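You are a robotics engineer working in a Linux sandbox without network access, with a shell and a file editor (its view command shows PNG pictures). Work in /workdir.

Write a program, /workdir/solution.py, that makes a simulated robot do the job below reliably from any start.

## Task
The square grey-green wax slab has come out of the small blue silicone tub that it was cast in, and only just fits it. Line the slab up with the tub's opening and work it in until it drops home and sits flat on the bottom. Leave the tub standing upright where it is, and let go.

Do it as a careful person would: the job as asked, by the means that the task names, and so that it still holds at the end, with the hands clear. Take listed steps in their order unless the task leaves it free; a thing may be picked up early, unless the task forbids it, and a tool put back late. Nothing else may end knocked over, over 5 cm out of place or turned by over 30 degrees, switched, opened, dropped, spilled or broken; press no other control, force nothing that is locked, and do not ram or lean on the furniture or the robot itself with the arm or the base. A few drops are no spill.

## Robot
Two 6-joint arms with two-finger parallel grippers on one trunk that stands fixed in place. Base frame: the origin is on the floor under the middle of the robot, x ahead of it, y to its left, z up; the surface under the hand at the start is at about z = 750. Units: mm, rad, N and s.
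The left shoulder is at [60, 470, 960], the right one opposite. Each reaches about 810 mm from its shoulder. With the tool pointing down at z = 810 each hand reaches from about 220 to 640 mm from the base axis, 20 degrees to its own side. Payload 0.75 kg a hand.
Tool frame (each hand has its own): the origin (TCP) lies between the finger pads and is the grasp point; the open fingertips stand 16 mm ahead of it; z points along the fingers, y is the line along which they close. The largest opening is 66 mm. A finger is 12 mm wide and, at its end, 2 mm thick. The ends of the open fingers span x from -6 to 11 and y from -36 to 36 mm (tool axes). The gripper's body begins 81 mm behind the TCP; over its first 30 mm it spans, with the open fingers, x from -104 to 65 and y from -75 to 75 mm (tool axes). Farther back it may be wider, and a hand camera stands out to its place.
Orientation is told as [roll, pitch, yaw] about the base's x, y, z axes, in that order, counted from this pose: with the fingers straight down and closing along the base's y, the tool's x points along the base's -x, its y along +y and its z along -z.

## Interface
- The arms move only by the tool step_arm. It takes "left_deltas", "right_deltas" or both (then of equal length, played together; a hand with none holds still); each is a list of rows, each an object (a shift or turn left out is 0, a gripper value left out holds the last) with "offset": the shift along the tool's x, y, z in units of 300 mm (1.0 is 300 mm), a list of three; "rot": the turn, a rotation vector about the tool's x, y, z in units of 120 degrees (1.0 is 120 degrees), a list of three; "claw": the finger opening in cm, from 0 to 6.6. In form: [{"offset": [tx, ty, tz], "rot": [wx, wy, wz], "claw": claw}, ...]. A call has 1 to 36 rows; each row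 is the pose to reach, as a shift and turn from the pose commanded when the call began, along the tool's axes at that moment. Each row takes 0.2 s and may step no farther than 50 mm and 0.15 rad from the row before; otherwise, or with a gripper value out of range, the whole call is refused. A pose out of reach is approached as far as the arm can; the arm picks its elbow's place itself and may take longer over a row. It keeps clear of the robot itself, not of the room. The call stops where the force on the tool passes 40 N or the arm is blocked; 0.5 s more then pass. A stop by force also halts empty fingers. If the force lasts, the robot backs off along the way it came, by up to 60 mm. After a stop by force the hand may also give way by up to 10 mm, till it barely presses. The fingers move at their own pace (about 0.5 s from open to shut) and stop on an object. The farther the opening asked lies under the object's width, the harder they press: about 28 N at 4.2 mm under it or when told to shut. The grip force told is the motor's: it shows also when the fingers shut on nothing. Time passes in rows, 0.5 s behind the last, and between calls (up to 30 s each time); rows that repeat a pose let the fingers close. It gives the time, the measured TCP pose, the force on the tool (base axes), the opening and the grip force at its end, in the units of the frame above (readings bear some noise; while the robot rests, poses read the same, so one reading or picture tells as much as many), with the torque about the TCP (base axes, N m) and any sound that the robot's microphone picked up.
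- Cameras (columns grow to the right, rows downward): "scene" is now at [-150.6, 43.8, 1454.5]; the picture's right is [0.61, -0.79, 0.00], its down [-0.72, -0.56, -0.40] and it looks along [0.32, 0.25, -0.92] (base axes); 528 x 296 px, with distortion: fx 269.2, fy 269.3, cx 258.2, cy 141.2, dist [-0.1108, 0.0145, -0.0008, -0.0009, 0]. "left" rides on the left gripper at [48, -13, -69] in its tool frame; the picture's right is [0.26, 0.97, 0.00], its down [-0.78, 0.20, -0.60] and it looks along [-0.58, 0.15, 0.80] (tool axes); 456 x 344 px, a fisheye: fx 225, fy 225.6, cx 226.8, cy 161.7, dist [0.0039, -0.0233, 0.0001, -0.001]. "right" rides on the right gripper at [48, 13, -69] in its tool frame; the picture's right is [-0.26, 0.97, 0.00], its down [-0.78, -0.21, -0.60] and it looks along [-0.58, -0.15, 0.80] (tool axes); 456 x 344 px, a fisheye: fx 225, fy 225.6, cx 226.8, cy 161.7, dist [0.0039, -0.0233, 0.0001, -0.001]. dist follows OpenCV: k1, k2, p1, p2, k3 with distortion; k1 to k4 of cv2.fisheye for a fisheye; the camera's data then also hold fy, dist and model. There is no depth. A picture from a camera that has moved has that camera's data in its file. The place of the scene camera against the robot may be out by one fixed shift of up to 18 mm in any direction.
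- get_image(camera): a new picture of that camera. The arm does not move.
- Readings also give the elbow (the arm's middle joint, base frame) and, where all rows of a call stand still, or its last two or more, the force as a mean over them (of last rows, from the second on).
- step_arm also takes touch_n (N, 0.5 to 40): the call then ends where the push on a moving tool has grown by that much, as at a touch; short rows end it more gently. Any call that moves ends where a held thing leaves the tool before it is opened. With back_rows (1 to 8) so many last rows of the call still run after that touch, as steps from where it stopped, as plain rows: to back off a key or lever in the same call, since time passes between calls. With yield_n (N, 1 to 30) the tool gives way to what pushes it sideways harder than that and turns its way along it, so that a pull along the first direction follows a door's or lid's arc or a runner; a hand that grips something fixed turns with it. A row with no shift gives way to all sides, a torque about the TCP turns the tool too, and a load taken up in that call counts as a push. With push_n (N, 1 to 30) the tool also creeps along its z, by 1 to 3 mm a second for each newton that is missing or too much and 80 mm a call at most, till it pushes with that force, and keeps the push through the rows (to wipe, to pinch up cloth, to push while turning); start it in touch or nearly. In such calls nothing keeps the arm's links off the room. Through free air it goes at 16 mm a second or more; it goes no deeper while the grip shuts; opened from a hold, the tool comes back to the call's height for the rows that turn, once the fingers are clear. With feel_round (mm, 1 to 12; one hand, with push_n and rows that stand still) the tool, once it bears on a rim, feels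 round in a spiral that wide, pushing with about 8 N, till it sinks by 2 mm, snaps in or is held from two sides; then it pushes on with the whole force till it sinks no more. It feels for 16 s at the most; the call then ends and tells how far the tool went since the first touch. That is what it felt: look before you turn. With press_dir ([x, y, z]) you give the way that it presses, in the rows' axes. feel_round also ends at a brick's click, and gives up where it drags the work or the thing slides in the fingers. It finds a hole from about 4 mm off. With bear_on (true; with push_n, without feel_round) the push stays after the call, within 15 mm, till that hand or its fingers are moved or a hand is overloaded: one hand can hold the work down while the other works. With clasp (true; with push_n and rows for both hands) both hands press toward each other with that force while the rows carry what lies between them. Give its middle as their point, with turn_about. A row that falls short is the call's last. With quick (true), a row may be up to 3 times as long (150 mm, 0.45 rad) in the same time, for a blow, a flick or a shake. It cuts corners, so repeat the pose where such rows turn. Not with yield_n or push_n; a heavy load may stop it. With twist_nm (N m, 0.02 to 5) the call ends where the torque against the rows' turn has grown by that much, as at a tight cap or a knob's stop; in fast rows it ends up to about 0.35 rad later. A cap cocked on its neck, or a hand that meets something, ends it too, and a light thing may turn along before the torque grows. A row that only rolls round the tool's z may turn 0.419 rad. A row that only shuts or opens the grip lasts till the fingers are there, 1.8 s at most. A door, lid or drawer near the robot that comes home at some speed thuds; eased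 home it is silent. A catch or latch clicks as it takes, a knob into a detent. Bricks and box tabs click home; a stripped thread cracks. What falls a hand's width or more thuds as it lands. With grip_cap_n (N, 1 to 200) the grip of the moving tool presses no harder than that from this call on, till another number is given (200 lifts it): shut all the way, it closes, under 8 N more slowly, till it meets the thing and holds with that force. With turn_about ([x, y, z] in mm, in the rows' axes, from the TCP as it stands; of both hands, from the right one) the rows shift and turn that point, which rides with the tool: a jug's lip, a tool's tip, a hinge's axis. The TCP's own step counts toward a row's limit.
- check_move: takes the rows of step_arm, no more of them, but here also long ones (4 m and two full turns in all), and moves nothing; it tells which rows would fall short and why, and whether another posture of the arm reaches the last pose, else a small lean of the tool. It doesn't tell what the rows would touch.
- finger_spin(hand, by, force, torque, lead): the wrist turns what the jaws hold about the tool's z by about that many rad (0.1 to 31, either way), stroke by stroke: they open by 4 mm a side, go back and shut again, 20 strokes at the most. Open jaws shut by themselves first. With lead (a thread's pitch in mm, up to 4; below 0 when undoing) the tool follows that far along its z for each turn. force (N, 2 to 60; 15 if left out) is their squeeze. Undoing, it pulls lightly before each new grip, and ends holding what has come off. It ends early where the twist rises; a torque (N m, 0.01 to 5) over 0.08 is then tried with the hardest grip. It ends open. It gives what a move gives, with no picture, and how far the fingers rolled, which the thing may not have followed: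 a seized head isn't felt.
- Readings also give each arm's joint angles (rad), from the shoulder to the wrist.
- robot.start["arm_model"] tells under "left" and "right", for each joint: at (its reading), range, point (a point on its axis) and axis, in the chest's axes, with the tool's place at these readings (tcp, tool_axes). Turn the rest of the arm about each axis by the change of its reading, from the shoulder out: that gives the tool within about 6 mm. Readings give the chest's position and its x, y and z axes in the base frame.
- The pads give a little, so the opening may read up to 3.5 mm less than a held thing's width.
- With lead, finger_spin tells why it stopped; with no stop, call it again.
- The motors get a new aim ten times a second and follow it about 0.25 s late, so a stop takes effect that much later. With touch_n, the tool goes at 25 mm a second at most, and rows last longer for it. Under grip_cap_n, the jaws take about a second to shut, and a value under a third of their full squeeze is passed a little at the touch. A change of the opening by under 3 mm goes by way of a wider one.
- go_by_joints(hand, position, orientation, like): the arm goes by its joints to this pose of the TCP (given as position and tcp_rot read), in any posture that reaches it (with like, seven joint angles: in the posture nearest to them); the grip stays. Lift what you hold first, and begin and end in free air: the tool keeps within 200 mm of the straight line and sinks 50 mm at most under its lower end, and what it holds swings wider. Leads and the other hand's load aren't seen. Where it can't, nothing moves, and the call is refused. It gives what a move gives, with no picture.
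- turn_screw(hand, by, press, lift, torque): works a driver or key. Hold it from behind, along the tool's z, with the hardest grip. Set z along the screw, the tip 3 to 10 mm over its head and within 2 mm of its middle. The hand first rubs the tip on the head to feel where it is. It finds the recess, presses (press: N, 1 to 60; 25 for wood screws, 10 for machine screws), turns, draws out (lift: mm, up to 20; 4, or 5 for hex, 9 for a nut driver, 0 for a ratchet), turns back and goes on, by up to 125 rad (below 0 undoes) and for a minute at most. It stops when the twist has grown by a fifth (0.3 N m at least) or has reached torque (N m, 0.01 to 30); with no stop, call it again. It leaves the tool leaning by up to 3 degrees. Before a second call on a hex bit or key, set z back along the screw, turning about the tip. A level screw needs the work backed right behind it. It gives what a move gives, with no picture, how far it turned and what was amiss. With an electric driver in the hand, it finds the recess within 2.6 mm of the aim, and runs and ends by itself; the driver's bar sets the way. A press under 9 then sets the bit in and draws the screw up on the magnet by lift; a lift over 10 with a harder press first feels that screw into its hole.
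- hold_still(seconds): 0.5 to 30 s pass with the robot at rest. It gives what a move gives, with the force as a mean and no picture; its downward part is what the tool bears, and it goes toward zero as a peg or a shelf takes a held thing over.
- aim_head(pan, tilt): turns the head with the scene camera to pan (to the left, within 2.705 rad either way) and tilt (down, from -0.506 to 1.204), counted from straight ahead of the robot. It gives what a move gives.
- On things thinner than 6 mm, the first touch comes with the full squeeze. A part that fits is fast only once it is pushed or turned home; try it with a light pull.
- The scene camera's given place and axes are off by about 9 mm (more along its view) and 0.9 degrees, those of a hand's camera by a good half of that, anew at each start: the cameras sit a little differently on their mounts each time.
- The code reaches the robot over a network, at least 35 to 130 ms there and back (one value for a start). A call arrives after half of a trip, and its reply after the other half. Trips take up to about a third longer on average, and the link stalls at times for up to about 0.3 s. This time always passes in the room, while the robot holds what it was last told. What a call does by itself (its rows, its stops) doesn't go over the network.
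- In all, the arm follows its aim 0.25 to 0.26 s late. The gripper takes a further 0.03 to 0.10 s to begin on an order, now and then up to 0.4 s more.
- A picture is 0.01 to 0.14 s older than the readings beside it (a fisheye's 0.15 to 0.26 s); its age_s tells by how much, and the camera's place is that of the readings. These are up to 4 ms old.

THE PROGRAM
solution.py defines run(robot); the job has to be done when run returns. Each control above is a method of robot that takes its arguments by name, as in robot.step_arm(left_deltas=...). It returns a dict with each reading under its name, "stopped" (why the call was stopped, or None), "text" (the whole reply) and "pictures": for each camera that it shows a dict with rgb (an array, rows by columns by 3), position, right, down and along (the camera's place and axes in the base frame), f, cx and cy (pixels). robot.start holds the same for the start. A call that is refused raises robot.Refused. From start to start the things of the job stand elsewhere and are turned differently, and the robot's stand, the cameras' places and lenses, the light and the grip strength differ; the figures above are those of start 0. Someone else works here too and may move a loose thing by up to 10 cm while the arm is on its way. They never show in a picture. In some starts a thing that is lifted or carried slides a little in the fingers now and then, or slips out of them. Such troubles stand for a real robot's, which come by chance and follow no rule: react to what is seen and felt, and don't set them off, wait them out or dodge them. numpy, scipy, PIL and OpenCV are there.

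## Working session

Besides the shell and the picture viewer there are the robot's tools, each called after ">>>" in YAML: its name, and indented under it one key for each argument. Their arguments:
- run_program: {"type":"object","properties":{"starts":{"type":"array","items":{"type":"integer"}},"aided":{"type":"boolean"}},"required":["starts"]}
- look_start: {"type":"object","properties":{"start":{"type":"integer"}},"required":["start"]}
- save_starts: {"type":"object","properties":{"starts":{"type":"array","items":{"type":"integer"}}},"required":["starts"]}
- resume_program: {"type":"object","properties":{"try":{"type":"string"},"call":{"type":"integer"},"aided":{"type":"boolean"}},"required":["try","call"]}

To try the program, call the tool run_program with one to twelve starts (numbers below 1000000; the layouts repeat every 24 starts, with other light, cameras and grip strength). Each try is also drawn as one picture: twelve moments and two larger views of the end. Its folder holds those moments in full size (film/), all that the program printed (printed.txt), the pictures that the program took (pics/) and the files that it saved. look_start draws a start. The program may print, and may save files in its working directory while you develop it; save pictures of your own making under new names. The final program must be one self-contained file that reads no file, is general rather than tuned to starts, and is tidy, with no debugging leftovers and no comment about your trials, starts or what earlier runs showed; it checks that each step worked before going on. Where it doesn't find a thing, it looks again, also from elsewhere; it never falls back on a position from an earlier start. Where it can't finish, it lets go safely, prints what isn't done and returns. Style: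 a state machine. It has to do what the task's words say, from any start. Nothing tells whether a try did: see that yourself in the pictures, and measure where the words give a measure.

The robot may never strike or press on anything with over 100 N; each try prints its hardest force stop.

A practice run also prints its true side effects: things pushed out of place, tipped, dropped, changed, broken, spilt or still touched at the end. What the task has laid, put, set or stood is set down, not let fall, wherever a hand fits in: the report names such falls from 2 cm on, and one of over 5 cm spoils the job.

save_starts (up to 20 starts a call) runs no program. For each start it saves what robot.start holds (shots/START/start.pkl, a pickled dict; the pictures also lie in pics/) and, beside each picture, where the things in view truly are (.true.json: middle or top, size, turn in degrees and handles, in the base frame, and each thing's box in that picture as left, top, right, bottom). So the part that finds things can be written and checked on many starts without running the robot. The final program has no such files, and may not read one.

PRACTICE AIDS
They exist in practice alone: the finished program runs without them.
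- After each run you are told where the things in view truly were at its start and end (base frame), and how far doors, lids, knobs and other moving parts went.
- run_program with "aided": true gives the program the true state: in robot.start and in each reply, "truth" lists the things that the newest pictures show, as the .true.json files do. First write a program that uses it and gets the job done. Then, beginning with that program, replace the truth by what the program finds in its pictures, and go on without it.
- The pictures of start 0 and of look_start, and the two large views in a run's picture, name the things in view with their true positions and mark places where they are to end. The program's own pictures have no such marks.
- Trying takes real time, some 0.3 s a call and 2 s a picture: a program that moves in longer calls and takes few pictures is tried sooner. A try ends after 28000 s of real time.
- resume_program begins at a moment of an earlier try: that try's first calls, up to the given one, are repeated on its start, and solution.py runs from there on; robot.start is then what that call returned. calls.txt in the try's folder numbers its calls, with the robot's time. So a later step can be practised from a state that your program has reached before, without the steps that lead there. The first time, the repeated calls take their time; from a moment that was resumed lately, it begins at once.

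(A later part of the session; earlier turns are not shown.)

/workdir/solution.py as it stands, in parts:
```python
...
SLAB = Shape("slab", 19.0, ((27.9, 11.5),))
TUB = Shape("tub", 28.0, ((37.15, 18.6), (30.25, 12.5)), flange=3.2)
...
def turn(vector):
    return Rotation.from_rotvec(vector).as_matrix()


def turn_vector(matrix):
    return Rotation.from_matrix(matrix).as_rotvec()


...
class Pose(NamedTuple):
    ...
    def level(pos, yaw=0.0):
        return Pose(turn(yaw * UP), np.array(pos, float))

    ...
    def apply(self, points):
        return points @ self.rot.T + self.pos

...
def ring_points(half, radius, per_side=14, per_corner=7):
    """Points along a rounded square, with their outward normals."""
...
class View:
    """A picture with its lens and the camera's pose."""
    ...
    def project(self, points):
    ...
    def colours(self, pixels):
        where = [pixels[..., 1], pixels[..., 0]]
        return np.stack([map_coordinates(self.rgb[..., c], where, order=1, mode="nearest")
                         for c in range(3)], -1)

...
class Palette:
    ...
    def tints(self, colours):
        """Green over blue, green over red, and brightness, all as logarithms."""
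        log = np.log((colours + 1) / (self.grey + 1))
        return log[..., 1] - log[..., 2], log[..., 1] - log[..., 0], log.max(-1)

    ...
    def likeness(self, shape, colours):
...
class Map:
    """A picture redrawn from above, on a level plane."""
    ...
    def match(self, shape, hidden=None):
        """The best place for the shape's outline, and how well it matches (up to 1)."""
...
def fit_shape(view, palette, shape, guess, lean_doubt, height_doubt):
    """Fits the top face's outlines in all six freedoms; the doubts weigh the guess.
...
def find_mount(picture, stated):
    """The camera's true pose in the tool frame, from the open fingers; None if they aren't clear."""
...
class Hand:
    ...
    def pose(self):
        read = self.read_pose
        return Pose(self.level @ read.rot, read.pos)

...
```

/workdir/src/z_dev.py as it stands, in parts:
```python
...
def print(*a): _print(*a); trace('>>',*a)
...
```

>>> run_program:
  starts: [1200,1321,1442,1563,1684,1805,1926,2047,2168,2289,2410,2531]
  aided: false

```text
start 1200: the program ran to its end; ended at 63 s after 31 calls; force stops 0; side effects: none; picture: runs/017_start1200/film.png
truly, at the start (base frame, mm): grey-green wax slab middle [252.0, 229.0, 759.0], turned 100.0 degrees; blue tub top [361.0, 18.0, 754.0], turned 80.0 degrees; seven-cup succulent mould middle [511.0, -13.0, 836.0], turned -80.0 degrees; blue silicone tub middle [361.0, 18.0, 764.0], turned 80.0 degrees; tool case lid middle [573.0, -25.0, 815.0], turned to -0.0 degrees (shut 0.0, open 100.0); round candle glass middle [510.0, 310.0, 773.0], turned -90.0 degrees; brown mailer box middle [502.0, 450.0, 763.0], turned -88.0 degrees; tabbed wick middle [550.0, 365.0, 785.0], turned -90.0 degrees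; kitchen scale tare button middle [489.0, 120.0, 769.0], slid to -0.0 (shut 0.0, open 2.0); white tool case middle [573.0, -25.0, 778.0], turned -90.0 degrees; tabbed wick middle [582.0, 377.0, 785.0], turned -90.0 degrees; pink heart mould middle [534.0, -191.0, 756.0], turned -87.0 degrees; tabbed wick middle [614.0, 389.0, 785.0], turned -90.0 degrees; round candle glass middle [600.0, 315.0, 773.0], turned -90.0 degrees; rubber stamp middle [610.0, 450.0, 789.0], turned -85.0 degrees; kitchen scale middle [575.0, 175.0, 759.0], turned -90.0 degrees
truly, at the end (base frame, mm): grey-green wax slab middle [359.0, 18.0, 763.0], turned 79.0 degrees; blue tub top [361.0, 18.0, 754.0], turned 80.0 degrees; round candle glass middle [510.0, 310.0, 773.0], turned -90.0 degrees; brown mailer box middle [502.0, 450.0, 763.0], turned -88.0 degrees; small flower mould middle [485.0, -483.0, 756.0], turned -65.0 degrees; flat daisy mould middle [523.0, -411.0, 755.0], turned -77.0 degrees; cactus mould middle [488.0, -538.0, 769.0], turned -90.0 degrees; pink heart mould middle [534.0, -191.0, 756.0], turned -87.0 degrees; round candle glass middle [600.0, 315.0, 773.0], turned -90.0 degrees; rose-shaped wax succulent middle [601.0, -318.0, 759.0], turned -90.0 degrees; pointed wax succulent middle [602.0, -349.0, 758.0], turned -90.0 degrees; lime wax heart middle [626.0, -283.0, 810.0], turned 159.0 degrees; lime wax heart middle [632.0, -295.0, 803.0], turned 77.0 degrees; rubber stamp middle [610.0, 450.0, 789.0], turned -85.0 degrees; kitchen scale middle [575.0, 175.0, 759.0], turned -90.0 degrees; sage wax heart middle [640.0, -332.0, 803.0], turned 99.0 degrees
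truly, parts that move: tool case lid turns from 0 (shut) to 100 (open) degrees: -0 at the start, -0 to -0 on the way, -0 at the end; kitchen scale tare button slides from 0 (shut) to 2 (open) mm: -0 at the start, -0 to -0 on the way, -0 at the end
Done: the slab sits flat on the bottom of the upright tub, and the hands are clear.

start 1321: the program ran to its end; ended at 61 s after 32 calls; force stops 0; side effects: none; picture: runs/017_start1321/film.png
truly, at the start (base frame, mm): grey-green wax slab middle [350.0, 35.0, 759.0], turned -100.0 degrees; blue tub top [367.0, -132.0, 754.0], turned -110.0 degrees; blue silicone tub middle [367.0, -132.0, 764.0], turned -110.0 degrees; seven-cup succulent mould middle [561.0, -113.0, 836.0], turned -80.0 degrees; pink heart mould middle [584.0, -291.0, 756.0], turned -87.0 degrees; tool case lid middle [623.0, -125.0, 815.0], turned to -0.0 degrees (shut 0.0, open 100.0); kitchen scale tare button middle [539.0, 20.0, 769.0], slid to -0.0 (shut 0.0, open 2.0); white tool case middle [623.0, -125.0, 778.0], turned -90.0 degrees; round candle glass middle [560.0, 210.0, 773.0], turned -90.0 degrees; lime wax heart middle [676.0, -383.0, 810.0], turned 159.0 degrees; green wax cactus middle [678.0, -295.0, 764.0], turned -82.0 degrees; ochre wax heart middle [666.0, -352.0, 754.0], turned 110.0 degrees; kitchen scale middle [625.0, 75.0, 759.0], turned -90.0 degrees; lime wax heart middle [696.0, -380.0, 808.0], turned 27.0 degrees; rose-shaped wax succulent middle [651.0, -418.0, 759.0], turned -90.0 degrees; flat daisy mould middle [573.0, -511.0, 755.0], turned -77.0 degrees
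truly, at the end (base frame, mm): grey-green wax slab middle [366.0, -132.0, 763.0], turned -109.0 degrees; blue tub top [367.0, -132.0, 754.0], turned -110.0 degrees; blue silicone tub middle [367.0, -132.0, 764.0], turned -110.0 degrees; brown mailer box middle [552.0, 350.0, 763.0], turned -88.0 degrees; round candle glass middle [560.0, 210.0, 773.0], turned -90.0 degrees; pink heart mould middle [584.0, -291.0, 756.0], turned -87.0 degrees; tabbed wick middle [600.0, 265.0, 785.0], turned -90.0 degrees; seven-cup succulent mould middle [561.0, -113.0, 836.0], turned -80.0 degrees; flat daisy mould middle [573.0, -511.0, 755.0], turned -77.0 degrees; ink pad middle [600.0, 495.0, 758.0], turned -90.0 degrees; tabbed wick middle [632.0, 277.0, 785.0], turned -90.0 degrees; small flower mould middle [535.0, -583.0, 756.0], turned -65.0 degrees; rubber stamp middle [660.0, 350.0, 789.0], turned -85.0 degrees; lime wax heart middle [676.0, -383.0, 810.0], turned 159.0 degrees; tool case lid middle [623.0, -125.0, 815.0], turned to -0.0 degrees (shut 0.0, open 100.0); rose-shaped wax succulent middle [651.0, -418.0, 759.0], turned -90.0 degrees
truly, parts that move: tool case lid turns from 0 (shut) to 100 (open) degrees: -0 at the start, -0 to -0 on the way, -0 at the end; kitchen scale tare button slides from 0 (shut) to 2 (open) mm: -0 at the start, -0 to -0 on the way, -0 at the end
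Done: the slab sits flat on the bottom of the upright tub, and the hands are clear.

start 1442: the program ran to its end; ended at 71 s after 34 calls; force stops 0; side effects: none; picture: runs/017_start1442/film.png
truly, at the start (base frame, mm): grey-green wax slab middle [410.0, 197.0, 759.0], turned 46.0 degrees; blue tub top [293.0, 54.0, 754.0], turned -131.0 degrees; seven-cup succulent mould middle [511.0, -63.0, 836.0], turned -80.0 degrees; blue silicone tub middle [293.0, 54.0, 764.0], turned -131.0 degrees; kitchen scale tare button middle [489.0, 70.0, 769.0], slid to -0.0 (shut 0.0, open 2.0); tool case lid middle [573.0, -75.0, 815.0], turned to -0.0 degrees (shut 0.0, open 100.0); brown mailer box middle [502.0, 400.0, 763.0], turned -88.0 degrees; white tool case middle [573.0, -75.0, 778.0], turned -90.0 degrees; tabbed wick middle [550.0, 315.0, 785.0], turned -90.0 degrees; round candle glass middle [510.0, 260.0, 773.0], turned -90.0 degrees; tabbed wick middle [582.0, 327.0, 785.0], turned -90.0 degrees; kitchen scale middle [575.0, 125.0, 759.0], turned -90.0 degrees; tabbed wick middle [614.0, 339.0, 785.0], turned -90.0 degrees; rubber stamp middle [610.0, 400.0, 789.0], turned -85.0 degrees; round candle glass middle [600.0, 265.0, 773.0], turned -90.0 degrees; ink pad middle [550.0, 545.0, 758.0], turned -90.0 degrees
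truly, at the end (base frame, mm): grey-green wax slab middle [292.0, 54.0, 763.0], turned 49.0 degrees; blue tub top [293.0, 54.0, 754.0], turned -131.0 degrees; brown mailer box middle [502.0, 400.0, 763.0], turned -88.0 degrees; round candle glass middle [510.0, 260.0, 773.0], turned -90.0 degrees; pink heart mould middle [534.0, -241.0, 756.0], turned -87.0 degrees; flat daisy mould middle [523.0, -461.0, 755.0], turned -77.0 degrees; tabbed wick middle [582.0, 327.0, 785.0], turned -90.0 degrees; small flower mould middle [484.0, -533.0, 756.0], turned -65.0 degrees; blue silicone tub middle [293.0, 54.0, 764.0], turned -131.0 degrees; tabbed wick middle [614.0, 339.0, 785.0], turned -90.0 degrees; round candle glass middle [600.0, 265.0, 773.0], turned -90.0 degrees; lime wax heart middle [626.0, -333.0, 810.0], turned 159.0 degrees; rubber stamp middle [610.0, 400.0, 789.0], turned -85.0 degrees; rose-shaped wax succulent middle [601.0, -368.0, 759.0], turned -90.0 degrees; seven-cup succulent mould middle [511.0, -63.0, 836.0], turned -80.0 degrees; ink pad middle [550.0, 545.0, 758.0], turned -90.0 degrees
truly, parts that move: kitchen scale tare button slides from 0 (shut) to 2 (open) mm: -0 at the start, -0 to -0 on the way, -0 at the end; tool case lid turns from 0 (shut) to 100 (open) degrees: -0 at the start, -0 to -0 on the way, -0 at the end
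Done: the slab sits flat on the bottom of the upright tub, and the hands are clear.

start 1563: the program ran to its end; ended at 96 s after 54 calls; force stops 0; side effects: none; picture: runs/017_start1563/film.png
truly, at the start (base frame, mm): grey-green wax slab middle [402.0, 140.0, 759.0], turned -179.0 degrees; blue tub top [308.0, -104.0, 754.0], turned 93.0 degrees; blue silicone tub middle [308.0, -104.0, 764.0], turned 93.0 degrees; seven-cup succulent mould middle [511.0, -113.0, 836.0], turned -80.0 degrees; round candle glass middle [510.0, 210.0, 773.0], turned -90.0 degrees; tabbed wick middle [550.0, 265.0, 785.0], turned -90.0 degrees; tool case lid middle [573.0, -125.0, 815.0], turned to -0.0 degrees (shut 0.0, open 100.0); tabbed wick middle [582.0, 277.0, 785.0], turned -90.0 degrees; brown mailer box middle [502.0, 350.0, 763.0], turned -88.0 degrees; round candle glass middle [600.0, 215.0, 773.0], turned -90.0 degrees; kitchen scale middle [575.0, 75.0, 759.0], turned -90.0 degrees; tabbed wick middle [614.0, 289.0, 785.0], turned -90.0 degrees; white tool case middle [573.0, -125.0, 778.0], turned -90.0 degrees; pink heart mould middle [534.0, -291.0, 756.0], turned -87.0 degrees; rubber stamp middle [610.0, 350.0, 789.0], turned -85.0 degrees; cedar oil bottle middle [760.0, 110.0, 1018.0], turned -170.0 degrees
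truly, at the end (base frame, mm): grey-green wax slab middle [307.0, -106.0, 763.0], turned -178.0 degrees; blue tub top [308.0, -104.0, 754.0], turned 93.0 degrees; brown mailer box middle [502.0, 350.0, 763.0], turned -88.0 degrees; blue silicone tub middle [308.0, -104.0, 764.0], turned 93.0 degrees; pink heart mould middle [534.0, -291.0, 756.0], turned -87.0 degrees; round candle glass middle [510.0, 210.0, 773.0], turned -90.0 degrees; seven-cup succulent mould middle [511.0, -113.0, 836.0], turned -80.0 degrees; flat daisy mould middle [523.0, -511.0, 755.0], turned -77.0 degrees; ink pad middle [550.0, 495.0, 758.0], turned -90.0 degrees; lime wax heart middle [626.0, -383.0, 810.0], turned 159.0 degrees; rubber stamp middle [610.0, 350.0, 789.0], turned -85.0 degrees; rose-shaped wax succulent middle [601.0, -418.0, 759.0], turned -90.0 degrees; tabbed wick middle [614.0, 289.0, 785.0], turned -90.0 degrees; tool case lid middle [573.0, -125.0, 815.0], turned to -0.0 degrees (shut 0.0, open 100.0); ochre wax heart middle [616.0, -352.0, 754.0], turned 110.0 degrees; pointed wax succulent middle [602.0, -449.0, 758.0], turned -90.0 degrees
truly, parts that move: tool case lid turns from 0 (shut) to 100 (open) degrees: -0 at the start, -0 to -0 on the way, -0 at the end; kitchen scale tare button slides from 0 (shut) to 2 (open) mm: -0 at the start, -0 to -0 on the way, -0 at the end
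Done: the slab sits flat on the bottom of the upright tub, and the hands are clear.

start 1684: the program ran to its end; ended at 98 s after 42 calls; force stops 0; side effects: none; picture: runs/017_start1684/film.png
truly, at the start (base frame, mm): grey-green wax slab middle [291.0, 120.0, 759.0], turned -51.0 degrees; blue tub top [235.0, 10.0, 754.0], turned -34.0 degrees; blue silicone tub middle [235.0, 10.0, 764.0], turned -34.0 degrees; seven-cup succulent mould middle [511.0, -63.0, 836.0], turned -80.0 degrees; round candle glass middle [510.0, 260.0, 773.0], turned -90.0 degrees; tabbed wick middle [550.0, 315.0, 785.0], turned -90.0 degrees; kitchen scale tare button middle [489.0, 70.0, 769.0], slid to -0.0 (shut 0.0, open 2.0); brown mailer box middle [502.0, 400.0, 763.0], turned -88.0 degrees; tool case lid middle [573.0, -75.0, 815.0], turned to -0.0 degrees (shut 0.0, open 100.0); round candle glass middle [600.0, 265.0, 773.0], turned -90.0 degrees; kitchen scale middle [575.0, 125.0, 759.0], turned -90.0 degrees; white tool case middle [573.0, -75.0, 778.0], turned -90.0 degrees; rubber stamp middle [610.0, 400.0, 789.0], turned -85.0 degrees; cedar oil bottle cap middle [760.0, 160.0, 1055.0], turned -170.0 degrees; cedar oil bottle middle [760.0, 160.0, 1018.0], turned -170.0 degrees; pink heart mould middle [534.0, -241.0, 756.0], turned -87.0 degrees
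truly, at the end (base frame, mm): grey-green wax slab middle [233.0, 7.0, 763.0], turned -124.0 degrees; blue tub top [233.0, 6.0, 754.0], turned -34.0 degrees; brown mailer box middle [502.0, 400.0, 763.0], turned -88.0 degrees; round candle glass middle [510.0, 260.0, 773.0], turned -90.0 degrees; tabbed wick middle [550.0, 315.0, 785.0], turned -90.0 degrees; flat daisy mould middle [523.0, -461.0, 755.0], turned -77.0 degrees; pink heart mould middle [534.0, -241.0, 756.0], turned -87.0 degrees; small flower mould middle [485.0, -533.0, 756.0], turned -65.0 degrees; tabbed wick middle [582.0, 327.0, 785.0], turned -90.0 degrees; lime wax heart middle [626.0, -333.0, 810.0], turned 159.0 degrees; rose-shaped wax succulent middle [601.0, -368.0, 759.0], turned -90.0 degrees; tabbed wick middle [614.0, 339.0, 785.0], turned -90.0 degrees; cactus mould middle [488.0, -588.0, 769.0], turned -90.0 degrees; round candle glass middle [600.0, 265.0, 773.0], turned -90.0 degrees; pointed wax succulent middle [602.0, -399.0, 758.0], turned -90.0 degrees; seven-cup succulent mould middle [511.0, -63.0, 836.0], turned -80.0 degrees
truly, parts that move: kitchen scale tare button slides from 0 (shut) to 2 (open) mm: -0 at the start, -0 to -0 on the way, -0 at the end; tool case lid turns from 0 (shut) to 100 (open) degrees: -0 at the start, -0 to -0 on the way, -0 at the end
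Done: the slab sits flat on the bottom of the upright tub, and the hands are clear.

start 1805: the program ran to its end; ended at 67 s after 34 calls; force stops 0; side effects: none; picture: runs/017_start1805/film.png
truly, at the start (base frame, mm): grey-green wax slab middle [369.0, 252.0, 759.0], turned -112.0 degrees; blue tub top [238.0, 39.0, 754.0], turned -154.0 degrees; seven-cup succulent mould middle [511.0, -13.0, 836.0], turned -80.0 degrees; brown mailer box middle [502.0, 450.0, 763.0], turned -88.0 degrees; blue silicone tub middle [238.0, 39.0, 764.0], turned -154.0 degrees; tool case lid middle [573.0, -25.0, 815.0], turned to -0.0 degrees (shut 0.0, open 100.0); tabbed wick middle [550.0, 365.0, 785.0], turned -90.0 degrees; kitchen scale tare button middle [489.0, 120.0, 769.0], slid to -0.0 (shut 0.0, open 2.0); round candle glass middle [510.0, 310.0, 773.0], turned -90.0 degrees; tabbed wick middle [582.0, 377.0, 785.0], turned -90.0 degrees; white tool case middle [573.0, -25.0, 778.0], turned -90.0 degrees; ink pad middle [550.0, 595.0, 758.0], turned -90.0 degrees; rubber stamp middle [610.0, 450.0, 789.0], turned -85.0 degrees; tabbed wick middle [614.0, 389.0, 785.0], turned -90.0 degrees; round candle glass middle [600.0, 315.0, 773.0], turned -90.0 degrees; pink heart mould middle [534.0, -191.0, 756.0], turned -87.0 degrees
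truly, at the end (base frame, mm): grey-green wax slab middle [238.0, 38.0, 763.0], turned -63.0 degrees; blue tub top [238.0, 39.0, 754.0], turned -154.0 degrees; round candle glass middle [510.0, 310.0, 773.0], turned -90.0 degrees; brown mailer box middle [502.0, 450.0, 763.0], turned -88.0 degrees; tabbed wick middle [550.0, 365.0, 785.0], turned -90.0 degrees; flat daisy mould middle [523.0, -411.0, 755.0], turned -77.0 degrees; small flower mould middle [485.0, -483.0, 756.0], turned -65.0 degrees; cactus mould middle [488.0, -538.0, 769.0], turned -90.0 degrees; kitchen scale tare button middle [489.0, 120.0, 769.0], slid to -0.0 (shut 0.0, open 2.0); pink heart mould middle [534.0, -191.0, 756.0], turned -87.0 degrees; round candle glass middle [600.0, 315.0, 773.0], turned -90.0 degrees; blue silicone tub middle [238.0, 39.0, 764.0], turned -154.0 degrees; rose-shaped wax succulent middle [601.0, -318.0, 759.0], turned -90.0 degrees; pointed wax succulent middle [602.0, -349.0, 758.0], turned -90.0 degrees; lime wax heart middle [626.0, -283.0, 810.0], turned 159.0 degrees; lime wax heart middle [632.0, -295.0, 803.0], turned 77.0 degrees
truly, parts that move: tool case lid turns from 0 (shut) to 100 (open) degrees: -0 at the start, -0 to -0 on the way, -0 at the end; kitchen scale tare button slides from 0 (shut) to 2 (open) mm: -0 at the start, -0 to -0 on the way, -0 at the end; heat dial turns from 0 (shut) to 252 (open) degrees: 0 at the start, 0 to 0 on the way, 0 at the end
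Done: the slab sits flat on the bottom of the upright tub, and the hands are clear.

start 1926: the program ran to its end; ended at 63 s after 33 calls; force stops 0; side effects: none; picture: runs/017_start1926/film.png
truly, at the start (base frame, mm): grey-green wax slab middle [404.0, 60.0, 759.0], turned 115.0 degrees; blue tub top [348.0, -68.0, 754.0], turned 104.0 degrees; seven-cup succulent mould middle [511.0, -63.0, 836.0], turned -80.0 degrees; blue silicone tub middle [348.0, -68.0, 764.0], turned 104.0 degrees; tool case lid middle [573.0, -75.0, 815.0], turned to -0.0 degrees (shut 0.0, open 100.0); pink heart mould middle [534.0, -241.0, 756.0], turned -87.0 degrees; white tool case middle [573.0, -75.0, 778.0], turned -90.0 degrees; kitchen scale tare button middle [489.0, 70.0, 769.0], slid to -0.0 (shut 0.0, open 2.0); green wax cactus middle [628.0, -245.0, 764.0], turned -82.0 degrees; plain white heart tealight middle [649.0, -154.0, 764.0], turned -90.0 degrees; lime wax heart middle [626.0, -333.0, 810.0], turned 159.0 degrees; black plastic spacer middle [648.0, -187.0, 753.0], turned -174.0 degrees; ochre wax heart middle [616.0, -302.0, 754.0], turned 110.0 degrees; lime wax heart middle [646.0, -330.0, 808.0], turned 27.0 degrees; round candle glass middle [510.0, 260.0, 773.0], turned -90.0 degrees; plain white heart tealight middle [676.0, -214.0, 764.0], turned -90.0 degrees
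truly, at the end (base frame, mm): grey-green wax slab middle [347.0, -68.0, 763.0], turned 104.0 degrees; blue tub top [348.0, -68.0, 754.0], turned 105.0 degrees; brown mailer box middle [502.0, 400.0, 763.0], turned -88.0 degrees; round candle glass middle [510.0, 260.0, 773.0], turned -90.0 degrees; tabbed wick middle [550.0, 315.0, 785.0], turned -90.0 degrees; pink heart mould middle [534.0, -241.0, 756.0], turned -87.0 degrees; flat daisy mould middle [523.0, -461.0, 755.0], turned -77.0 degrees; tabbed wick middle [582.0, 327.0, 785.0], turned -90.0 degrees; blue silicone tub middle [348.0, -68.0, 764.0], turned 105.0 degrees; small flower mould middle [484.0, -533.0, 756.0], turned -65.0 degrees; lime wax heart middle [626.0, -333.0, 810.0], turned 159.0 degrees; rose-shaped wax succulent middle [601.0, -368.0, 759.0], turned -90.0 degrees; round candle glass middle [600.0, 265.0, 773.0], turned -90.0 degrees; cactus mould middle [487.0, -588.0, 769.0], turned -90.0 degrees; rubber stamp middle [610.0, 400.0, 789.0], turned -85.0 degrees; pointed wax succulent middle [602.0, -399.0, 758.0], turned -90.0 degrees
truly, parts that move: tool case lid turns from 0 (shut) to 100 (open) degrees: -0 at the start, -0 to -0 on the way, -0 at the end; kitchen scale tare button slides from 0 (shut) to 2 (open) mm: -0 at the start, -0 to -0 on the way, -0 at the end
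Done: the slab sits flat on the bottom of the upright tub, and the hands are clear.

start 2047: the program ran to its end; ended at 66 s after 36 calls; force stops 0; side effects: none; picture: runs/017_start2047/film.png
truly, at the start (base frame, mm): grey-green wax slab middle [372.0, 51.0, 759.0], turned 32.0 degrees; blue tub top [338.0, -160.0, 754.0], turned -164.0 degrees; blue silicone tub middle [338.0, -160.0, 764.0], turned -164.0 degrees; seven-cup succulent mould middle [611.0, -113.0, 836.0], turned -80.0 degrees; kitchen scale tare button middle [589.0, 20.0, 769.0], slid to -0.0 (shut 0.0, open 2.0); tool case lid middle [673.0, -125.0, 815.0], turned to -0.0 degrees (shut 0.0, open 100.0); pink heart mould middle [634.0, -291.0, 756.0], turned -87.0 degrees; round candle glass middle [610.0, 210.0, 773.0], turned -90.0 degrees; white tool case middle [673.0, -125.0, 778.0], turned -90.0 degrees; kitchen scale middle [675.0, 75.0, 759.0], turned -90.0 degrees
truly, at the end (base frame, mm): grey-green wax slab middle [337.0, -159.0, 763.0], turned 16.0 degrees; blue tub top [338.0, -160.0, 754.0], turned -164.0 degrees; blue silicone tub middle [338.0, -160.0, 764.0], turned -164.0 degrees; brown mailer box middle [602.0, 350.0, 763.0], turned -88.0 degrees; round candle glass middle [610.0, 210.0, 773.0], turned -90.0 degrees; pink heart mould middle [634.0, -291.0, 756.0], turned -87.0 degrees; seven-cup succulent mould middle [611.0, -113.0, 836.0], turned -80.0 degrees; ink pad middle [650.0, 495.0, 758.0], turned -90.0 degrees; flat daisy mould middle [623.0, -511.0, 755.0], turned -77.0 degrees; small flower mould middle [584.0, -583.0, 756.0], turned -65.0 degrees; rubber stamp middle [710.0, 350.0, 789.0], turned -85.0 degrees; tool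 case lid middle [673.0, -125.0, 815.0], turned to -0.0 degrees (shut 0.0, open 100.0)
truly, parts that move: kitchen scale tare button slides from 0 (shut) to 2 (open) mm: -0 at the start, -0 to -0 on the way, -0 at the end; tool case lid turns from 0 (shut) to 100 (open) degrees: -0 at the start, -0 to -0 on the way, -0 at the end
Done: the slab sits flat on the bottom of the upright tub, and the hands are clear.

start 2168: the program ran to its end; ended at 113 s after 54 calls; force stops 0; side effects: none; picture: runs/017_start2168/film.png
truly, at the start (base frame, mm): grey-green wax slab middle [258.0, 163.0, 759.0], turned -165.0 degrees; blue tub top [369.0, -87.0, 754.0], turned 142.0 degrees; blue silicone tub middle [369.0, -87.0, 764.0], turned 142.0 degrees; seven-cup succulent mould middle [561.0, -13.0, 836.0], turned -80.0 degrees; tool case lid middle [623.0, -25.0, 815.0], turned to -0.0 degrees (shut 0.0, open 100.0); kitchen scale tare button middle [539.0, 120.0, 769.0], slid to -0.0 (shut 0.0, open 2.0); pink heart mould middle [584.0, -191.0, 756.0], turned -87.0 degrees; white tool case middle [623.0, -25.0, 778.0], turned -90.0 degrees; round candle glass middle [560.0, 310.0, 773.0], turned -90.0 degrees; kitchen scale middle [625.0, 175.0, 759.0], turned -90.0 degrees; green wax cactus middle [678.0, -195.0, 764.0], turned -82.0 degrees; plain white heart tealight middle [699.0, -103.0, 764.0], turned -90.0 degrees; rose-shaped wax succulent middle [651.0, -318.0, 759.0], turned -90.0 degrees
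truly, at the end (base frame, mm): grey-green wax slab middle [368.0, -86.0, 763.0], turned 142.0 degrees; blue tub top [369.0, -87.0, 754.0], turned 142.0 degrees; blue silicone tub middle [369.0, -87.0, 764.0], turned 142.0 degrees; round candle glass middle [560.0, 310.0, 773.0], turned -90.0 degrees; small flower mould middle [535.0, -483.0, 756.0], turned -65.0 degrees; flat daisy mould middle [573.0, -411.0, 755.0], turned -77.0 degrees; brown mailer box middle [552.0, 450.0, 763.0], turned -88.0 degrees; cactus mould middle [538.0, -538.0, 769.0], turned -90.0 degrees; kitchen scale tare button middle [539.0, 120.0, 769.0], slid to -0.0 (shut 0.0, open 2.0); pink heart mould middle [584.0, -191.0, 756.0], turned -87.0 degrees; rose-shaped wax succulent middle [651.0, -318.0, 759.0], turned -90.0 degrees; pointed wax succulent middle [652.0, -349.0, 758.0], turned -90.0 degrees; lime wax heart middle [676.0, -283.0, 810.0], turned 159.0 degrees; round candle glass middle [650.0, 315.0, 773.0], turned -90.0 degrees; heat dial middle [579.0, -583.0, 778.0], turned to 0.0 degrees (shut 0.0, open 252.0); lime wax heart middle [682.0, -295.0, 803.0], turned 77.0 degrees
truly, parts that move: tool case lid turns from 0 (shut) to 100 (open) degrees: -0 at the start, -0 to -0 on the way, -0 at the end; kitchen scale tare button slides from 0 (shut) to 2 (open) mm: -0 at the start, -0 to -0 on the way, -0 at the end; heat dial turns from 0 (shut) to 252 (open) degrees: 0 at the start, 0 to 0 on the way, 0 at the end
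Done: the slab sits flat on the bottom of the upright tub, and the hands are clear.

start 2289: the program ran to its end; ended at 66 s after 31 calls; force stops 0; side effects: none; picture: runs/017_start2289/film.png
truly, at the start (base frame, mm): grey-green wax slab middle [432.0, 164.0, 759.0], turned -114.0 degrees; blue tub top [309.0, -63.0, 754.0], turned -91.0 degrees; round candle glass middle [560.0, 260.0, 773.0], turned -90.0 degrees; tabbed wick middle [600.0, 315.0, 785.0], turned -90.0 degrees; blue silicone tub middle [309.0, -63.0, 764.0], turned -91.0 degrees; brown mailer box middle [552.0, 400.0, 763.0], turned -88.0 degrees; tabbed wick middle [632.0, 327.0, 785.0], turned -90.0 degrees; seven-cup succulent mould middle [561.0, -63.0, 836.0], turned -80.0 degrees; round candle glass middle [650.0, 265.0, 773.0], turned -90.0 degrees; tabbed wick middle [664.0, 339.0, 785.0], turned -90.0 degrees; kitchen scale tare button middle [539.0, 70.0, 769.0], slid to -0.0 (shut 0.0, open 2.0); kitchen scale middle [625.0, 125.0, 759.0], turned -90.0 degrees; rubber stamp middle [660.0, 400.0, 789.0], turned -85.0 degrees; tool case lid middle [623.0, -75.0, 815.0], turned to -0.0 degrees (shut 0.0, open 100.0); order card middle [728.0, 266.0, 751.0], its own corners [[701.0, 306.0, 750.0], [701.0, 226.0, 750.0], [756.0, 226.0, 750.0], [756.0, 306.0, 750.0]], 100% lying open; cedar oil bottle middle [810.0, 160.0, 1018.0], turned -170.0 degrees
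truly, at the end (base frame, mm): grey-green wax slab middle [309.0, -62.0, 763.0], turned -90.0 degrees; blue tub top [309.0, -63.0, 754.0], turned -91.0 degrees; brown mailer box middle [552.0, 400.0, 763.0], turned -88.0 degrees; round candle glass middle [560.0, 260.0, 773.0], turned -90.0 degrees; blue silicone tub middle [309.0, -63.0, 764.0], turned -91.0 degrees; flat daisy mould middle [573.0, -461.0, 755.0], turned -77.0 degrees; pink heart mould middle [584.0, -241.0, 756.0], turned -87.0 degrees; small flower mould middle [534.0, -533.0, 756.0], turned -65.0 degrees; cactus mould middle [537.0, -588.0, 769.0], turned -90.0 degrees; seven-cup succulent mould middle [561.0, -63.0, 836.0], turned -80.0 degrees; ink pad middle [600.0, 545.0, 758.0], turned -90.0 degrees; lime wax heart middle [676.0, -333.0, 810.0], turned 159.0 degrees; round candle glass middle [650.0, 265.0, 773.0], turned -90.0 degrees; rose-shaped wax succulent middle [651.0, -368.0, 759.0], turned -90.0 degrees; rubber stamp middle [660.0, 400.0, 789.0], turned -85.0 degrees; kitchen scale tare button middle [539.0, 70.0, 769.0], slid to -0.0 (shut 0.0, open 2.0)
truly, parts that move: kitchen scale tare button slides from 0 (shut) to 2 (open) mm: -0 at the start, -0 to -0 on the way, -0 at the end; tool case lid turns from 0 (shut) to 100 (open) degrees: -0 at the start, -0 to -0 on the way, -0 at the end; heat dial turns from 0 (shut) to 252 (open) degrees: 0 at the start, 0 to 0 on the way, 0 at the end
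Done: the slab sits flat on the bottom of the upright tub, and the hands are clear.

start 2410: the program ran to its end; ended at 66 s after 35 calls; force stops 0; side effects: none; picture: runs/017_start2410/film.png
truly, at the start (base frame, mm): grey-green wax slab middle [302.0, 26.0, 759.0], turned 154.0 degrees; blue tub top [444.0, -192.0, 754.0], turned -1.0 degrees; blue silicone tub middle [444.0, -192.0, 764.0], turned -1.0 degrees; pink heart mould middle [584.0, -241.0, 756.0], turned -87.0 degrees; seven-cup succulent mould middle [561.0, -63.0, 836.0], turned -80.0 degrees; lime wax heart middle [676.0, -333.0, 810.0], turned 159.0 degrees; lime wax heart middle [696.0, -330.0, 808.0], turned 27.0 degrees; flat daisy mould middle [573.0, -461.0, 755.0], turned -77.0 degrees; rose-shaped wax succulent middle [651.0, -368.0, 759.0], turned -90.0 degrees; ochre wax heart middle [666.0, -302.0, 754.0], turned 110.0 degrees; tool case lid middle [623.0, -75.0, 815.0], turned to -0.0 degrees (shut 0.0, open 100.0); sage wax heart middle [690.0, -382.0, 803.0], turned 99.0 degrees; green wax cactus middle [678.0, -245.0, 764.0], turned -82.0 degrees; tulip glass of lime hearts middle [686.0, -339.0, 777.0], turned -39.0 degrees; pointed wax succulent middle [652.0, -399.0, 758.0], turned -90.0 degrees; sage wax heart middle [693.0, -395.0, 801.0], turned 171.0 degrees
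truly, at the end (base frame, mm): grey-green wax slab middle [445.0, -191.0, 763.0], turned 178.0 degrees; blue tub top [444.0, -192.0, 754.0], turned -1.0 degrees; blue silicone tub middle [444.0, -192.0, 764.0], turned -1.0 degrees; brown mailer box middle [552.0, 400.0, 763.0], turned -88.0 degrees; round candle glass middle [560.0, 260.0, 773.0], turned -90.0 degrees; flat daisy mould middle [573.0, -461.0, 755.0], turned -77.0 degrees; pink heart mould middle [584.0, -241.0, 756.0], turned -87.0 degrees; small flower mould middle [534.0, -533.0, 756.0], turned -65.0 degrees; seven-cup succulent mould middle [561.0, -63.0, 836.0], turned -80.0 degrees; ink pad middle [600.0, 545.0, 758.0], turned -90.0 degrees; round candle glass middle [650.0, 265.0, 773.0], turned -90.0 degrees; rose-shaped wax succulent middle [651.0, -368.0, 759.0], turned -90.0 degrees; lime wax heart middle [676.0, -333.0, 810.0], turned 159.0 degrees; kitchen scale tare button middle [539.0, 70.0, 769.0], slid to -0.0 (shut 0.0, open 2.0); rubber stamp middle [660.0, 400.0, 789.0], turned -85.0 degrees; pointed wax succulent middle [652.0, -399.0, 758.0], turned -90.0 degrees
truly, parts that move: tool case lid turns from 0 (shut) to 100 (open) degrees: -0 at the start, -0 to -0 on the way, -0 at the end; kitchen scale tare button slides from 0 (shut) to 2 (open) mm: -0 at the start, -0 to -0 on the way, -0 at the end
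Done: the slab sits flat on the bottom of the upright tub, and the hands are clear.

start 2531: the program ran to its end; ended at 65 s after 33 calls; force stops 0; side effects: none; picture: runs/017_start2531/film.png
truly, at the start (base frame, mm): grey-green wax slab middle [355.0, 54.0, 759.0], turned 6.0 degrees; blue tub top [427.0, -118.0, 754.0], turned -11.0 degrees; blue silicone tub middle [427.0, -118.0, 764.0], turned -11.0 degrees; seven-cup succulent mould middle [611.0, -113.0, 836.0], turned -80.0 degrees; kitchen scale tare button middle [589.0, 20.0, 769.0], slid to -0.0 (shut 0.0, open 2.0); round candle glass middle [610.0, 210.0, 773.0], turned -90.0 degrees; tool case lid middle [673.0, -125.0, 815.0], turned to -0.0 degrees (shut 0.0, open 100.0); brown mailer box middle [602.0, 350.0, 763.0], turned -88.0 degrees; pink heart mould middle [634.0, -291.0, 756.0], turned -87.0 degrees; white tool case middle [673.0, -125.0, 778.0], turned -90.0 degrees; kitchen scale middle [675.0, 75.0, 759.0], turned -90.0 degrees
truly, at the end (base frame, mm): grey-green wax slab middle [426.0, -118.0, 763.0], turned -12.0 degrees; blue tub top [427.0, -118.0, 754.0], turned -11.0 degrees; blue silicone tub middle [427.0, -118.0, 764.0], turned -11.0 degrees; brown mailer box middle [602.0, 350.0, 763.0], turned -88.0 degrees; round candle glass middle [610.0, 210.0, 773.0], turned -90.0 degrees; pink heart mould middle [634.0, -291.0, 756.0], turned -87.0 degrees; seven-cup succulent mould middle [611.0, -113.0, 836.0], turned -80.0 degrees; flat daisy mould middle [623.0, -511.0, 755.0], turned -77.0 degrees; ink pad middle [650.0, 495.0, 758.0], turned -90.0 degrees; small flower mould middle [584.0, -583.0, 756.0], turned -65.0 degrees
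truly, parts that move: kitchen scale tare button slides from 0 (shut) to 2 (open) mm: -0 at the start, -0 to -0 on the way, -0 at the end; tool case lid turns from 0 (shut) to 100 (open) degrees: -0 at the start, -0 to -0 on the way, -0 at the end
Done: the slab sits flat on the bottom of the upright tub, and the hands are clear.
```

View /workdir/runs/017_start1684/film.png

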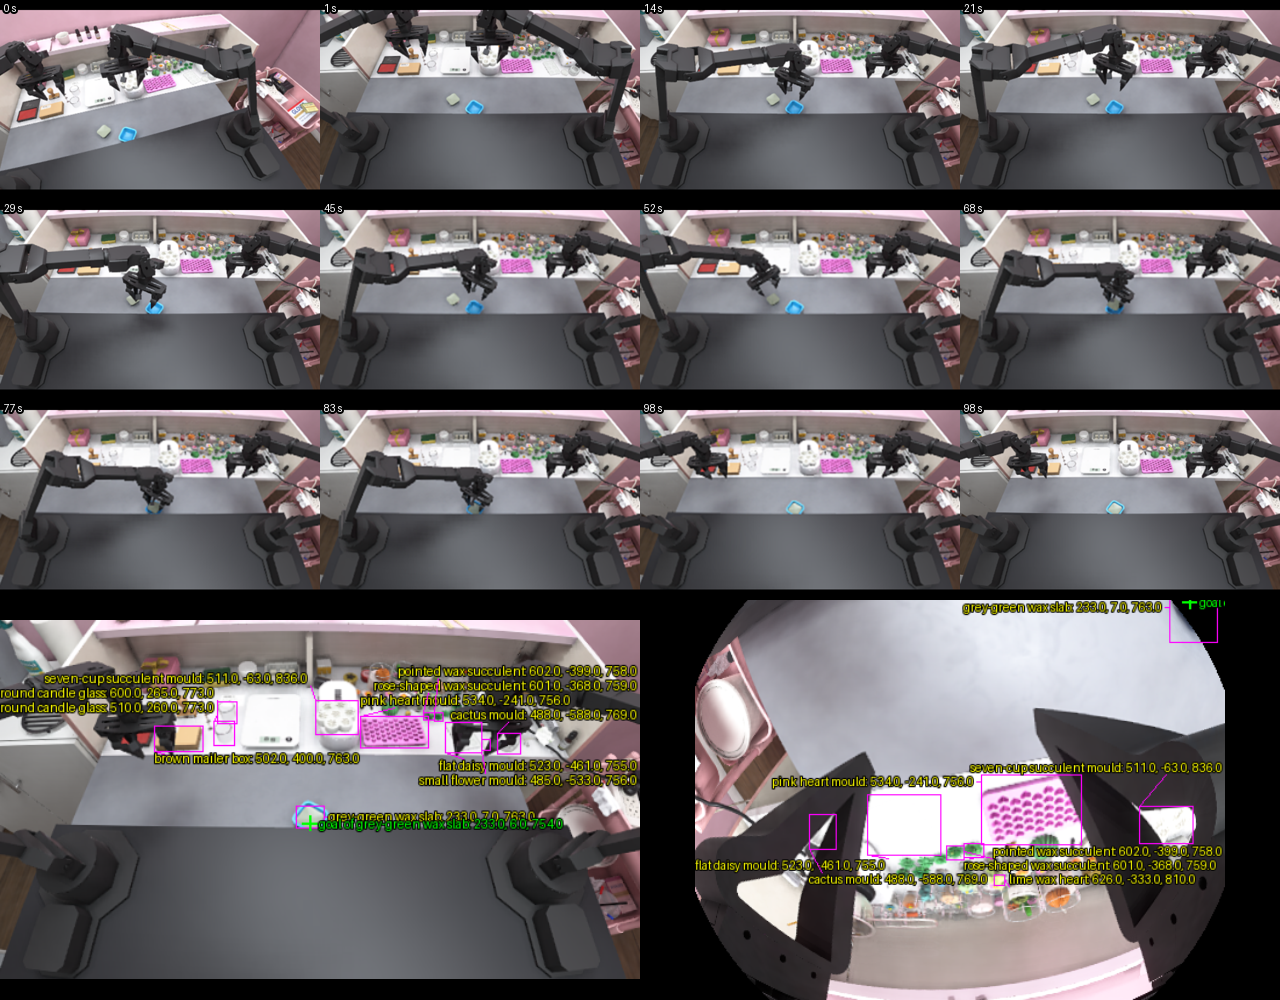

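```bash
cd /workdir; ls runs/017_start1684 runs/017_start1684/pics runs/017_start1684/film; cut -c1-150 runs/017_start1684/calls.txt
```

```text
runs/017_start1684:
calls.txt
film
film.png
pics
printed.txt
solution.py

runs/017_start1684/film:
00_0s.png
01_1s.png
02_14s.png
03_21s.png
04_29s.png
05_45s.png
06_52s.png
07_68s.png
08_77s.png
09_83s.png
10_98s.png
11_98s.png

runs/017_start1684/pics:
000_left.json
000_left.png
000_right.json
000_right.png
000_scene.json
000_scene.png
002_scene.json
002_scene.png
006_left.json
006_left.png
007_scene.json
007_scene.png
009_left.json
009_left.png
010_scene.json
010_scene.png
012_left.json
012_left.png
013_scene.json
013_scene.png
015_left.json
015_left.png
018_left.json
018_left.png
022_left.json
022_left.png
025_left.json
025_left.png
027_left.json
027_left.png
031_left.json
031_left.png
036_left.json
036_left.png
038_left.json
038_left.png
042_left.json
042_left.png
049_left.json
049_left.png
1 1.2 s aim_head
2 1.3 s get_image
3 6.9 s step_arm
4 10.9 s step_arm
5 10.9 s get_image
6 14.0 s get_image
7 17.5 s step_arm
8 17.6 s get_image
9 20.9 s get_image
10 25.0 s step_arm
11 25.1 s get_image
12 28.8 s get_image
13 33.0 s step_arm
14 33.0 s get_image
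15 39.2 s step_arm
16 39.3 s get_image
17 45.2 s step_arm
18 49.4 s step_arm
19 49.5 s get_image
20 52.5 s step_arm
21 52.5 s get_image
22 55.0 s step_arm
23 55.0 s get_image
24 57.1 s step_arm
25 58.2 s step_arm
26 58.3 s get_image
27 59.9 s step_arm
28 62.3 s step_arm
29 68.3 s step_arm
30 68.3 s get_image
31 72.8 s step_arm
32 72.9 s get_image
33 77.5 s step_arm
34 78.6 s step_arm
35 78.7 s get_image
36 83.3 s step_arm
37 85.5 s step_arm
38 87.0 s step_arm
39 89.2 s step_arm
40 89.3 s get_image
41 93.7 s step_arm
42 98.2 s step_arm
```

```bash
cd /workdir; python3 - <<'EOF'
import cv2,numpy as np
r='runs/017_start1684/pics/'
ims=[cv2.imread(r+f'{n:03d}_left.png') for n in (6,9,12,15,18,36)]
cv2.imwrite('m.png',np.vstack([np.hstack(ims[:3]),np.hstack(ims[3:])]))
EOF
cat runs/017_start1684/pics/006_left.json; ls *.py
```

```text
{"position": [196.9, 24.5, 986.7], "right": [0.2668, 0.9625, 0.0489], "down": [0.8365, -0.2564, 0.4843], "along": [0.4786, -0.0884, -0.8735], "f": 225.0, "cx": 226.8, "cy": 161.7, "fy": 225.6, "dist": [0.0039, -0.0233, 0.0001, -0.001], "model": "fisheye", "age_s": 0.248}an.py
an2.py
col.py
fails.py
fing.py
geo.py
geo2.py
geo3.py
ins.py
jl.py
kf.py
kin.py
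lib0.py
lib1.py
mont.py
mv.py
ov.py
plot.py
sm.py
solution.py
t_above.py
t_fall.py
t_plan.py
t_rel.py
t_slab.py
t_tub.py
t_vis.py
tab.py
vis0.py
z.py
```

View /workdir/m.png

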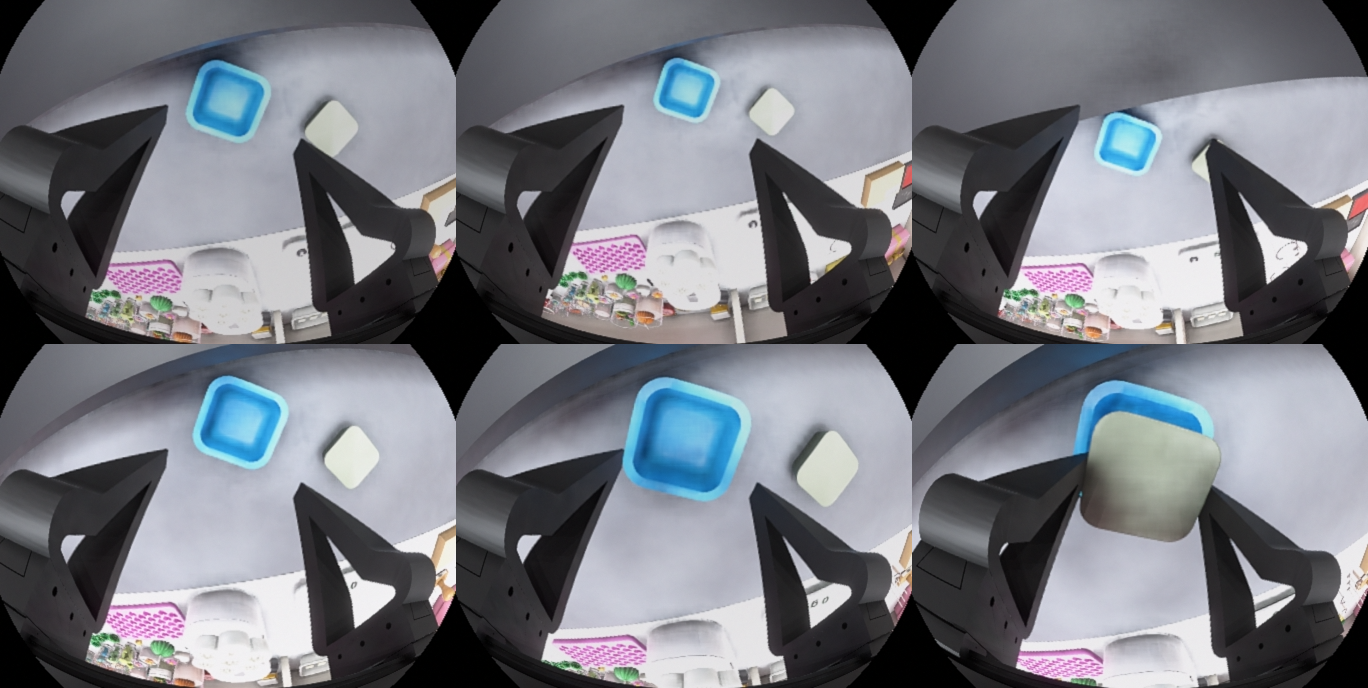

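```bash
cd /workdir; cat t_tub.py | head -40; cat > t_one.py <<'EOF'
import json,cv2,numpy as np,sys
from solution import *
np.set_printoptions(suppress=True,precision=2,linewidth=200)
def load(p):
    d=json.load(open(p+'.json')); d['rgb']=cv2.imread(p+'.png')[...,::-1].copy(); return d
r='runs/017_start1684/pics/'
right=np.array([0.26,0.97,0]);down=np.array([-0.78,0.2,-0.6]);along=np.array([-0.58,0.15,0.8])
stated=Pose(turn(turn_vector(np.c_[right,down,along])),np.array([48,-13,-69.]))
for n in (6,9,12,15,18):
    p=load(r+f'{n:03d}_left'); m=find_mount(p,stated)
    v=View(p); tub=Pose.level([235,10,778],np.radians(-34))
    ch=Map(v,tub.pos,150); sc,pl,s=ch.match(TUB,hidden=SLAB)
    eye=v.pose.pos; place=Pose(pl.rot,eye+(pl.pos-eye)/s)
    f=fit_shape(v,ch.palette,TUB,place,0.08,8)
    print(n,None if m is None else m.pos,ch.palette.grey,sc,pl.pos,s,f.share,f.pose.pos,np.degrees(f.pose.lean))
    pts,nor=ring_points(33.7,15,3,1); c=v.colours(v.project(f.pose.apply(pts)))
    print(np.c_[c,ch.palette.likeness(TUB,c),np.array(ch.palette.tints(c)).T][::2])
EOF
python3 t_one.py
```

```text
from ov import *
from multiprocessing import Pool
def one(run):
    pics,fits=load(run); out=[]
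    for n in sorted({f[1] for f in fits if f[2]=='tub'}):
        fs=[f for f in fits if f[1]==n and f[2]=='tub']; b=max(fs,key=lambda f:f[8])
        view=View(pics[n][3],Pose(*b[3])); pal=Palette(np.zeros((1,3))); pal.grey=b[9]
        sl=[f for f in fits if f[1]==n and f[2]=='slab' and f[6]==3]
        if sl: view.cover(Pose(*max(sl,key=lambda f:f[8])[7]).apply(slab_body()))
        r=fit_shape(view,pal,TUB,Pose(*b[4]),b[5],b[6])
        w=[fit_shape(view,pal,TUB,r.pose.shifted(d),b[5],b[6]) for d in ([6,0,0],[-7,0,0],[0,8,0],[7,-7,0])]
        bad=max([x.share for x in w if np.linalg.norm(x.pose.pos-r.pose.pos)>1.5] or [0])
        out.append((run,n,bool(sl),b[8],r.share,np.linalg.norm(r.pose.pos-b[7][1]),bad))
    return out
if __name__=='__main__':
    with Pool(2) as p: R=sum(p.map(one,sys.argv[1:]),[])
    for held in (True,False):
        A=np.array([r[3:] for r in R if r[2]==held]); print('held',held,len(A),'old',np.percentile(A[:,0],[0,10,50]),'new',np.percentile(A[:,1],[0,10,50]),'moved',np.percentile(A[:,2],[50,90,100]),'wrong',np.percentile(A[:,3],[50,90,100]))
    for r in sorted(R,key=lambda r:r[4])[:5]: print(r[0],r[1],np.array(r[3:]))
6 [ 48.79 -16.56 -77.94] [161.14 164.81 175.98] 0.7658023238182068 [247.  20. 778.] 0.86 0.4583333333333333 [252.83  19.76 750.  ] 4.08544406232558
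[[ 37.99 137.   194.26   1.    -0.28   1.24   0.1 ]
 [ 51.05 147.66 196.91   1.    -0.22   1.03   0.11]
 [119.61 195.21 204.65   0.26   0.02   0.46   0.17]
 [ 86.25 171.16 204.95   1.    -0.11   0.66   0.15]
 [ 84.9  169.57 204.34   1.    -0.12   0.66   0.15]
 [122.51 196.29 206.11   0.09   0.02   0.45   0.17]
 [ 46.94 146.45 200.29   1.    -0.25   1.1    0.13]
 [ 44.27 143.83 197.75   1.    -0.25   1.14   0.12]]
9 [ 48.66 -16.76 -77.95] [169.25 173.   184.75] 0.7940853238105774 [253.  24. 778.] 0.86 0.2916666666666667 [257.55  23.82 739.43] 5.274337079928265
[[ 55.3  159.9  212.84   1.    -0.22   1.03   0.14]
 [ 57.49 162.52 213.36   1.    -0.21   1.01   0.14]
 [147.37 214.05 221.45   0.     0.03   0.35   0.21]
 [ 97.67 185.26 219.37   1.    -0.1    0.61   0.17]
 [125.55 205.89 222.51   0.62  -0.01   0.47   0.19]
 [137.83 211.83 224.54   0.     0.01   0.41   0.2 ]
 [ 49.38 153.99 208.75   1.    -0.24   1.1    0.12]
 [ 55.68 161.35 214.64   1.    -0.22   1.03   0.15]]
12 [ 48.6  -16.53 -78.03] [177.93 184.49 197.2 ] 0.8228451609611511 [251.  22. 778.] 0.86 0.2916666666666667 [270.74  17.87 726.54] 14.616344762939553
[[ 67.84 177.77 231.3    1.    -0.2    0.92   0.16]
 [ 59.74 169.15 226.5    1.    -0.22   0.99   0.14]
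 [176.44 234.18 239.6    0.     0.04   0.25   0.24]
 [149.69 227.04 238.38   1.     0.02   0.38   0.21]
 [ 55.9  163.96 229.96   1.    -0.27   1.03   0.15]
 [ 75.54 181.04 230.22   1.    -0.17   0.83   0.15]
 [ 76.74 187.24 234.28   1.    -0.16   0.85   0.17]
 [ 82.49 192.99 234.47   1.    -0.13   0.81   0.17]]
15 [ 48.65 -16.76 -77.94] [186.83 189.66 202.43] 0.8330802917480469 [247.  18. 778.] 0.93 0.6190476190476191 [249.77  19.77 764.44] 14.629564924385065
[[ 50.27 163.58 227.     1.    -0.26   1.15   0.11]
 [ 56.33 171.48 232.5    1.    -0.24   1.09   0.14]
 [159.28 231.76 239.     0.86   0.03   0.36   0.2 ]
 [113.82 205.77 238.91   1.    -0.08   0.57   0.16]
 [130.1  218.86 242.04   1.    -0.04   0.5    0.18]
 [124.36 219.18 241.1    1.    -0.03   0.55   0.17]
 [154.28 228.61 241.     1.     0.01   0.38   0.19]
 [106.12 206.35 242.28   1.    -0.09   0.65   0.18]]
18 [ 48.65 -16.8  -77.95] [179.42 181.46 193.37] 0.7865396738052368 [247.  16. 778.] 0.93 0.7261904761904762 [247.78  16.17 770.67] 3.6062542293744104
[[ 96.91 187.24 225.67   1.    -0.12   0.64   0.15]
 [166.76 223.34 225.65   0.     0.05   0.28   0.21]
 [168.94 223.74 227.37   0.     0.05   0.27   0.21]
 [111.84 199.98 226.69   1.    -0.06   0.57   0.16]
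 [114.59 202.56 229.99   1.    -0.06   0.55   0.17]
 [ 92.87 192.53 228.15   1.    -0.11   0.71   0.16]
 [ 67.95 151.11 205.01   1.    -0.24   0.78   0.06]
 [116.66 200.04 228.51   1.    -0.07   0.52   0.17]]
```

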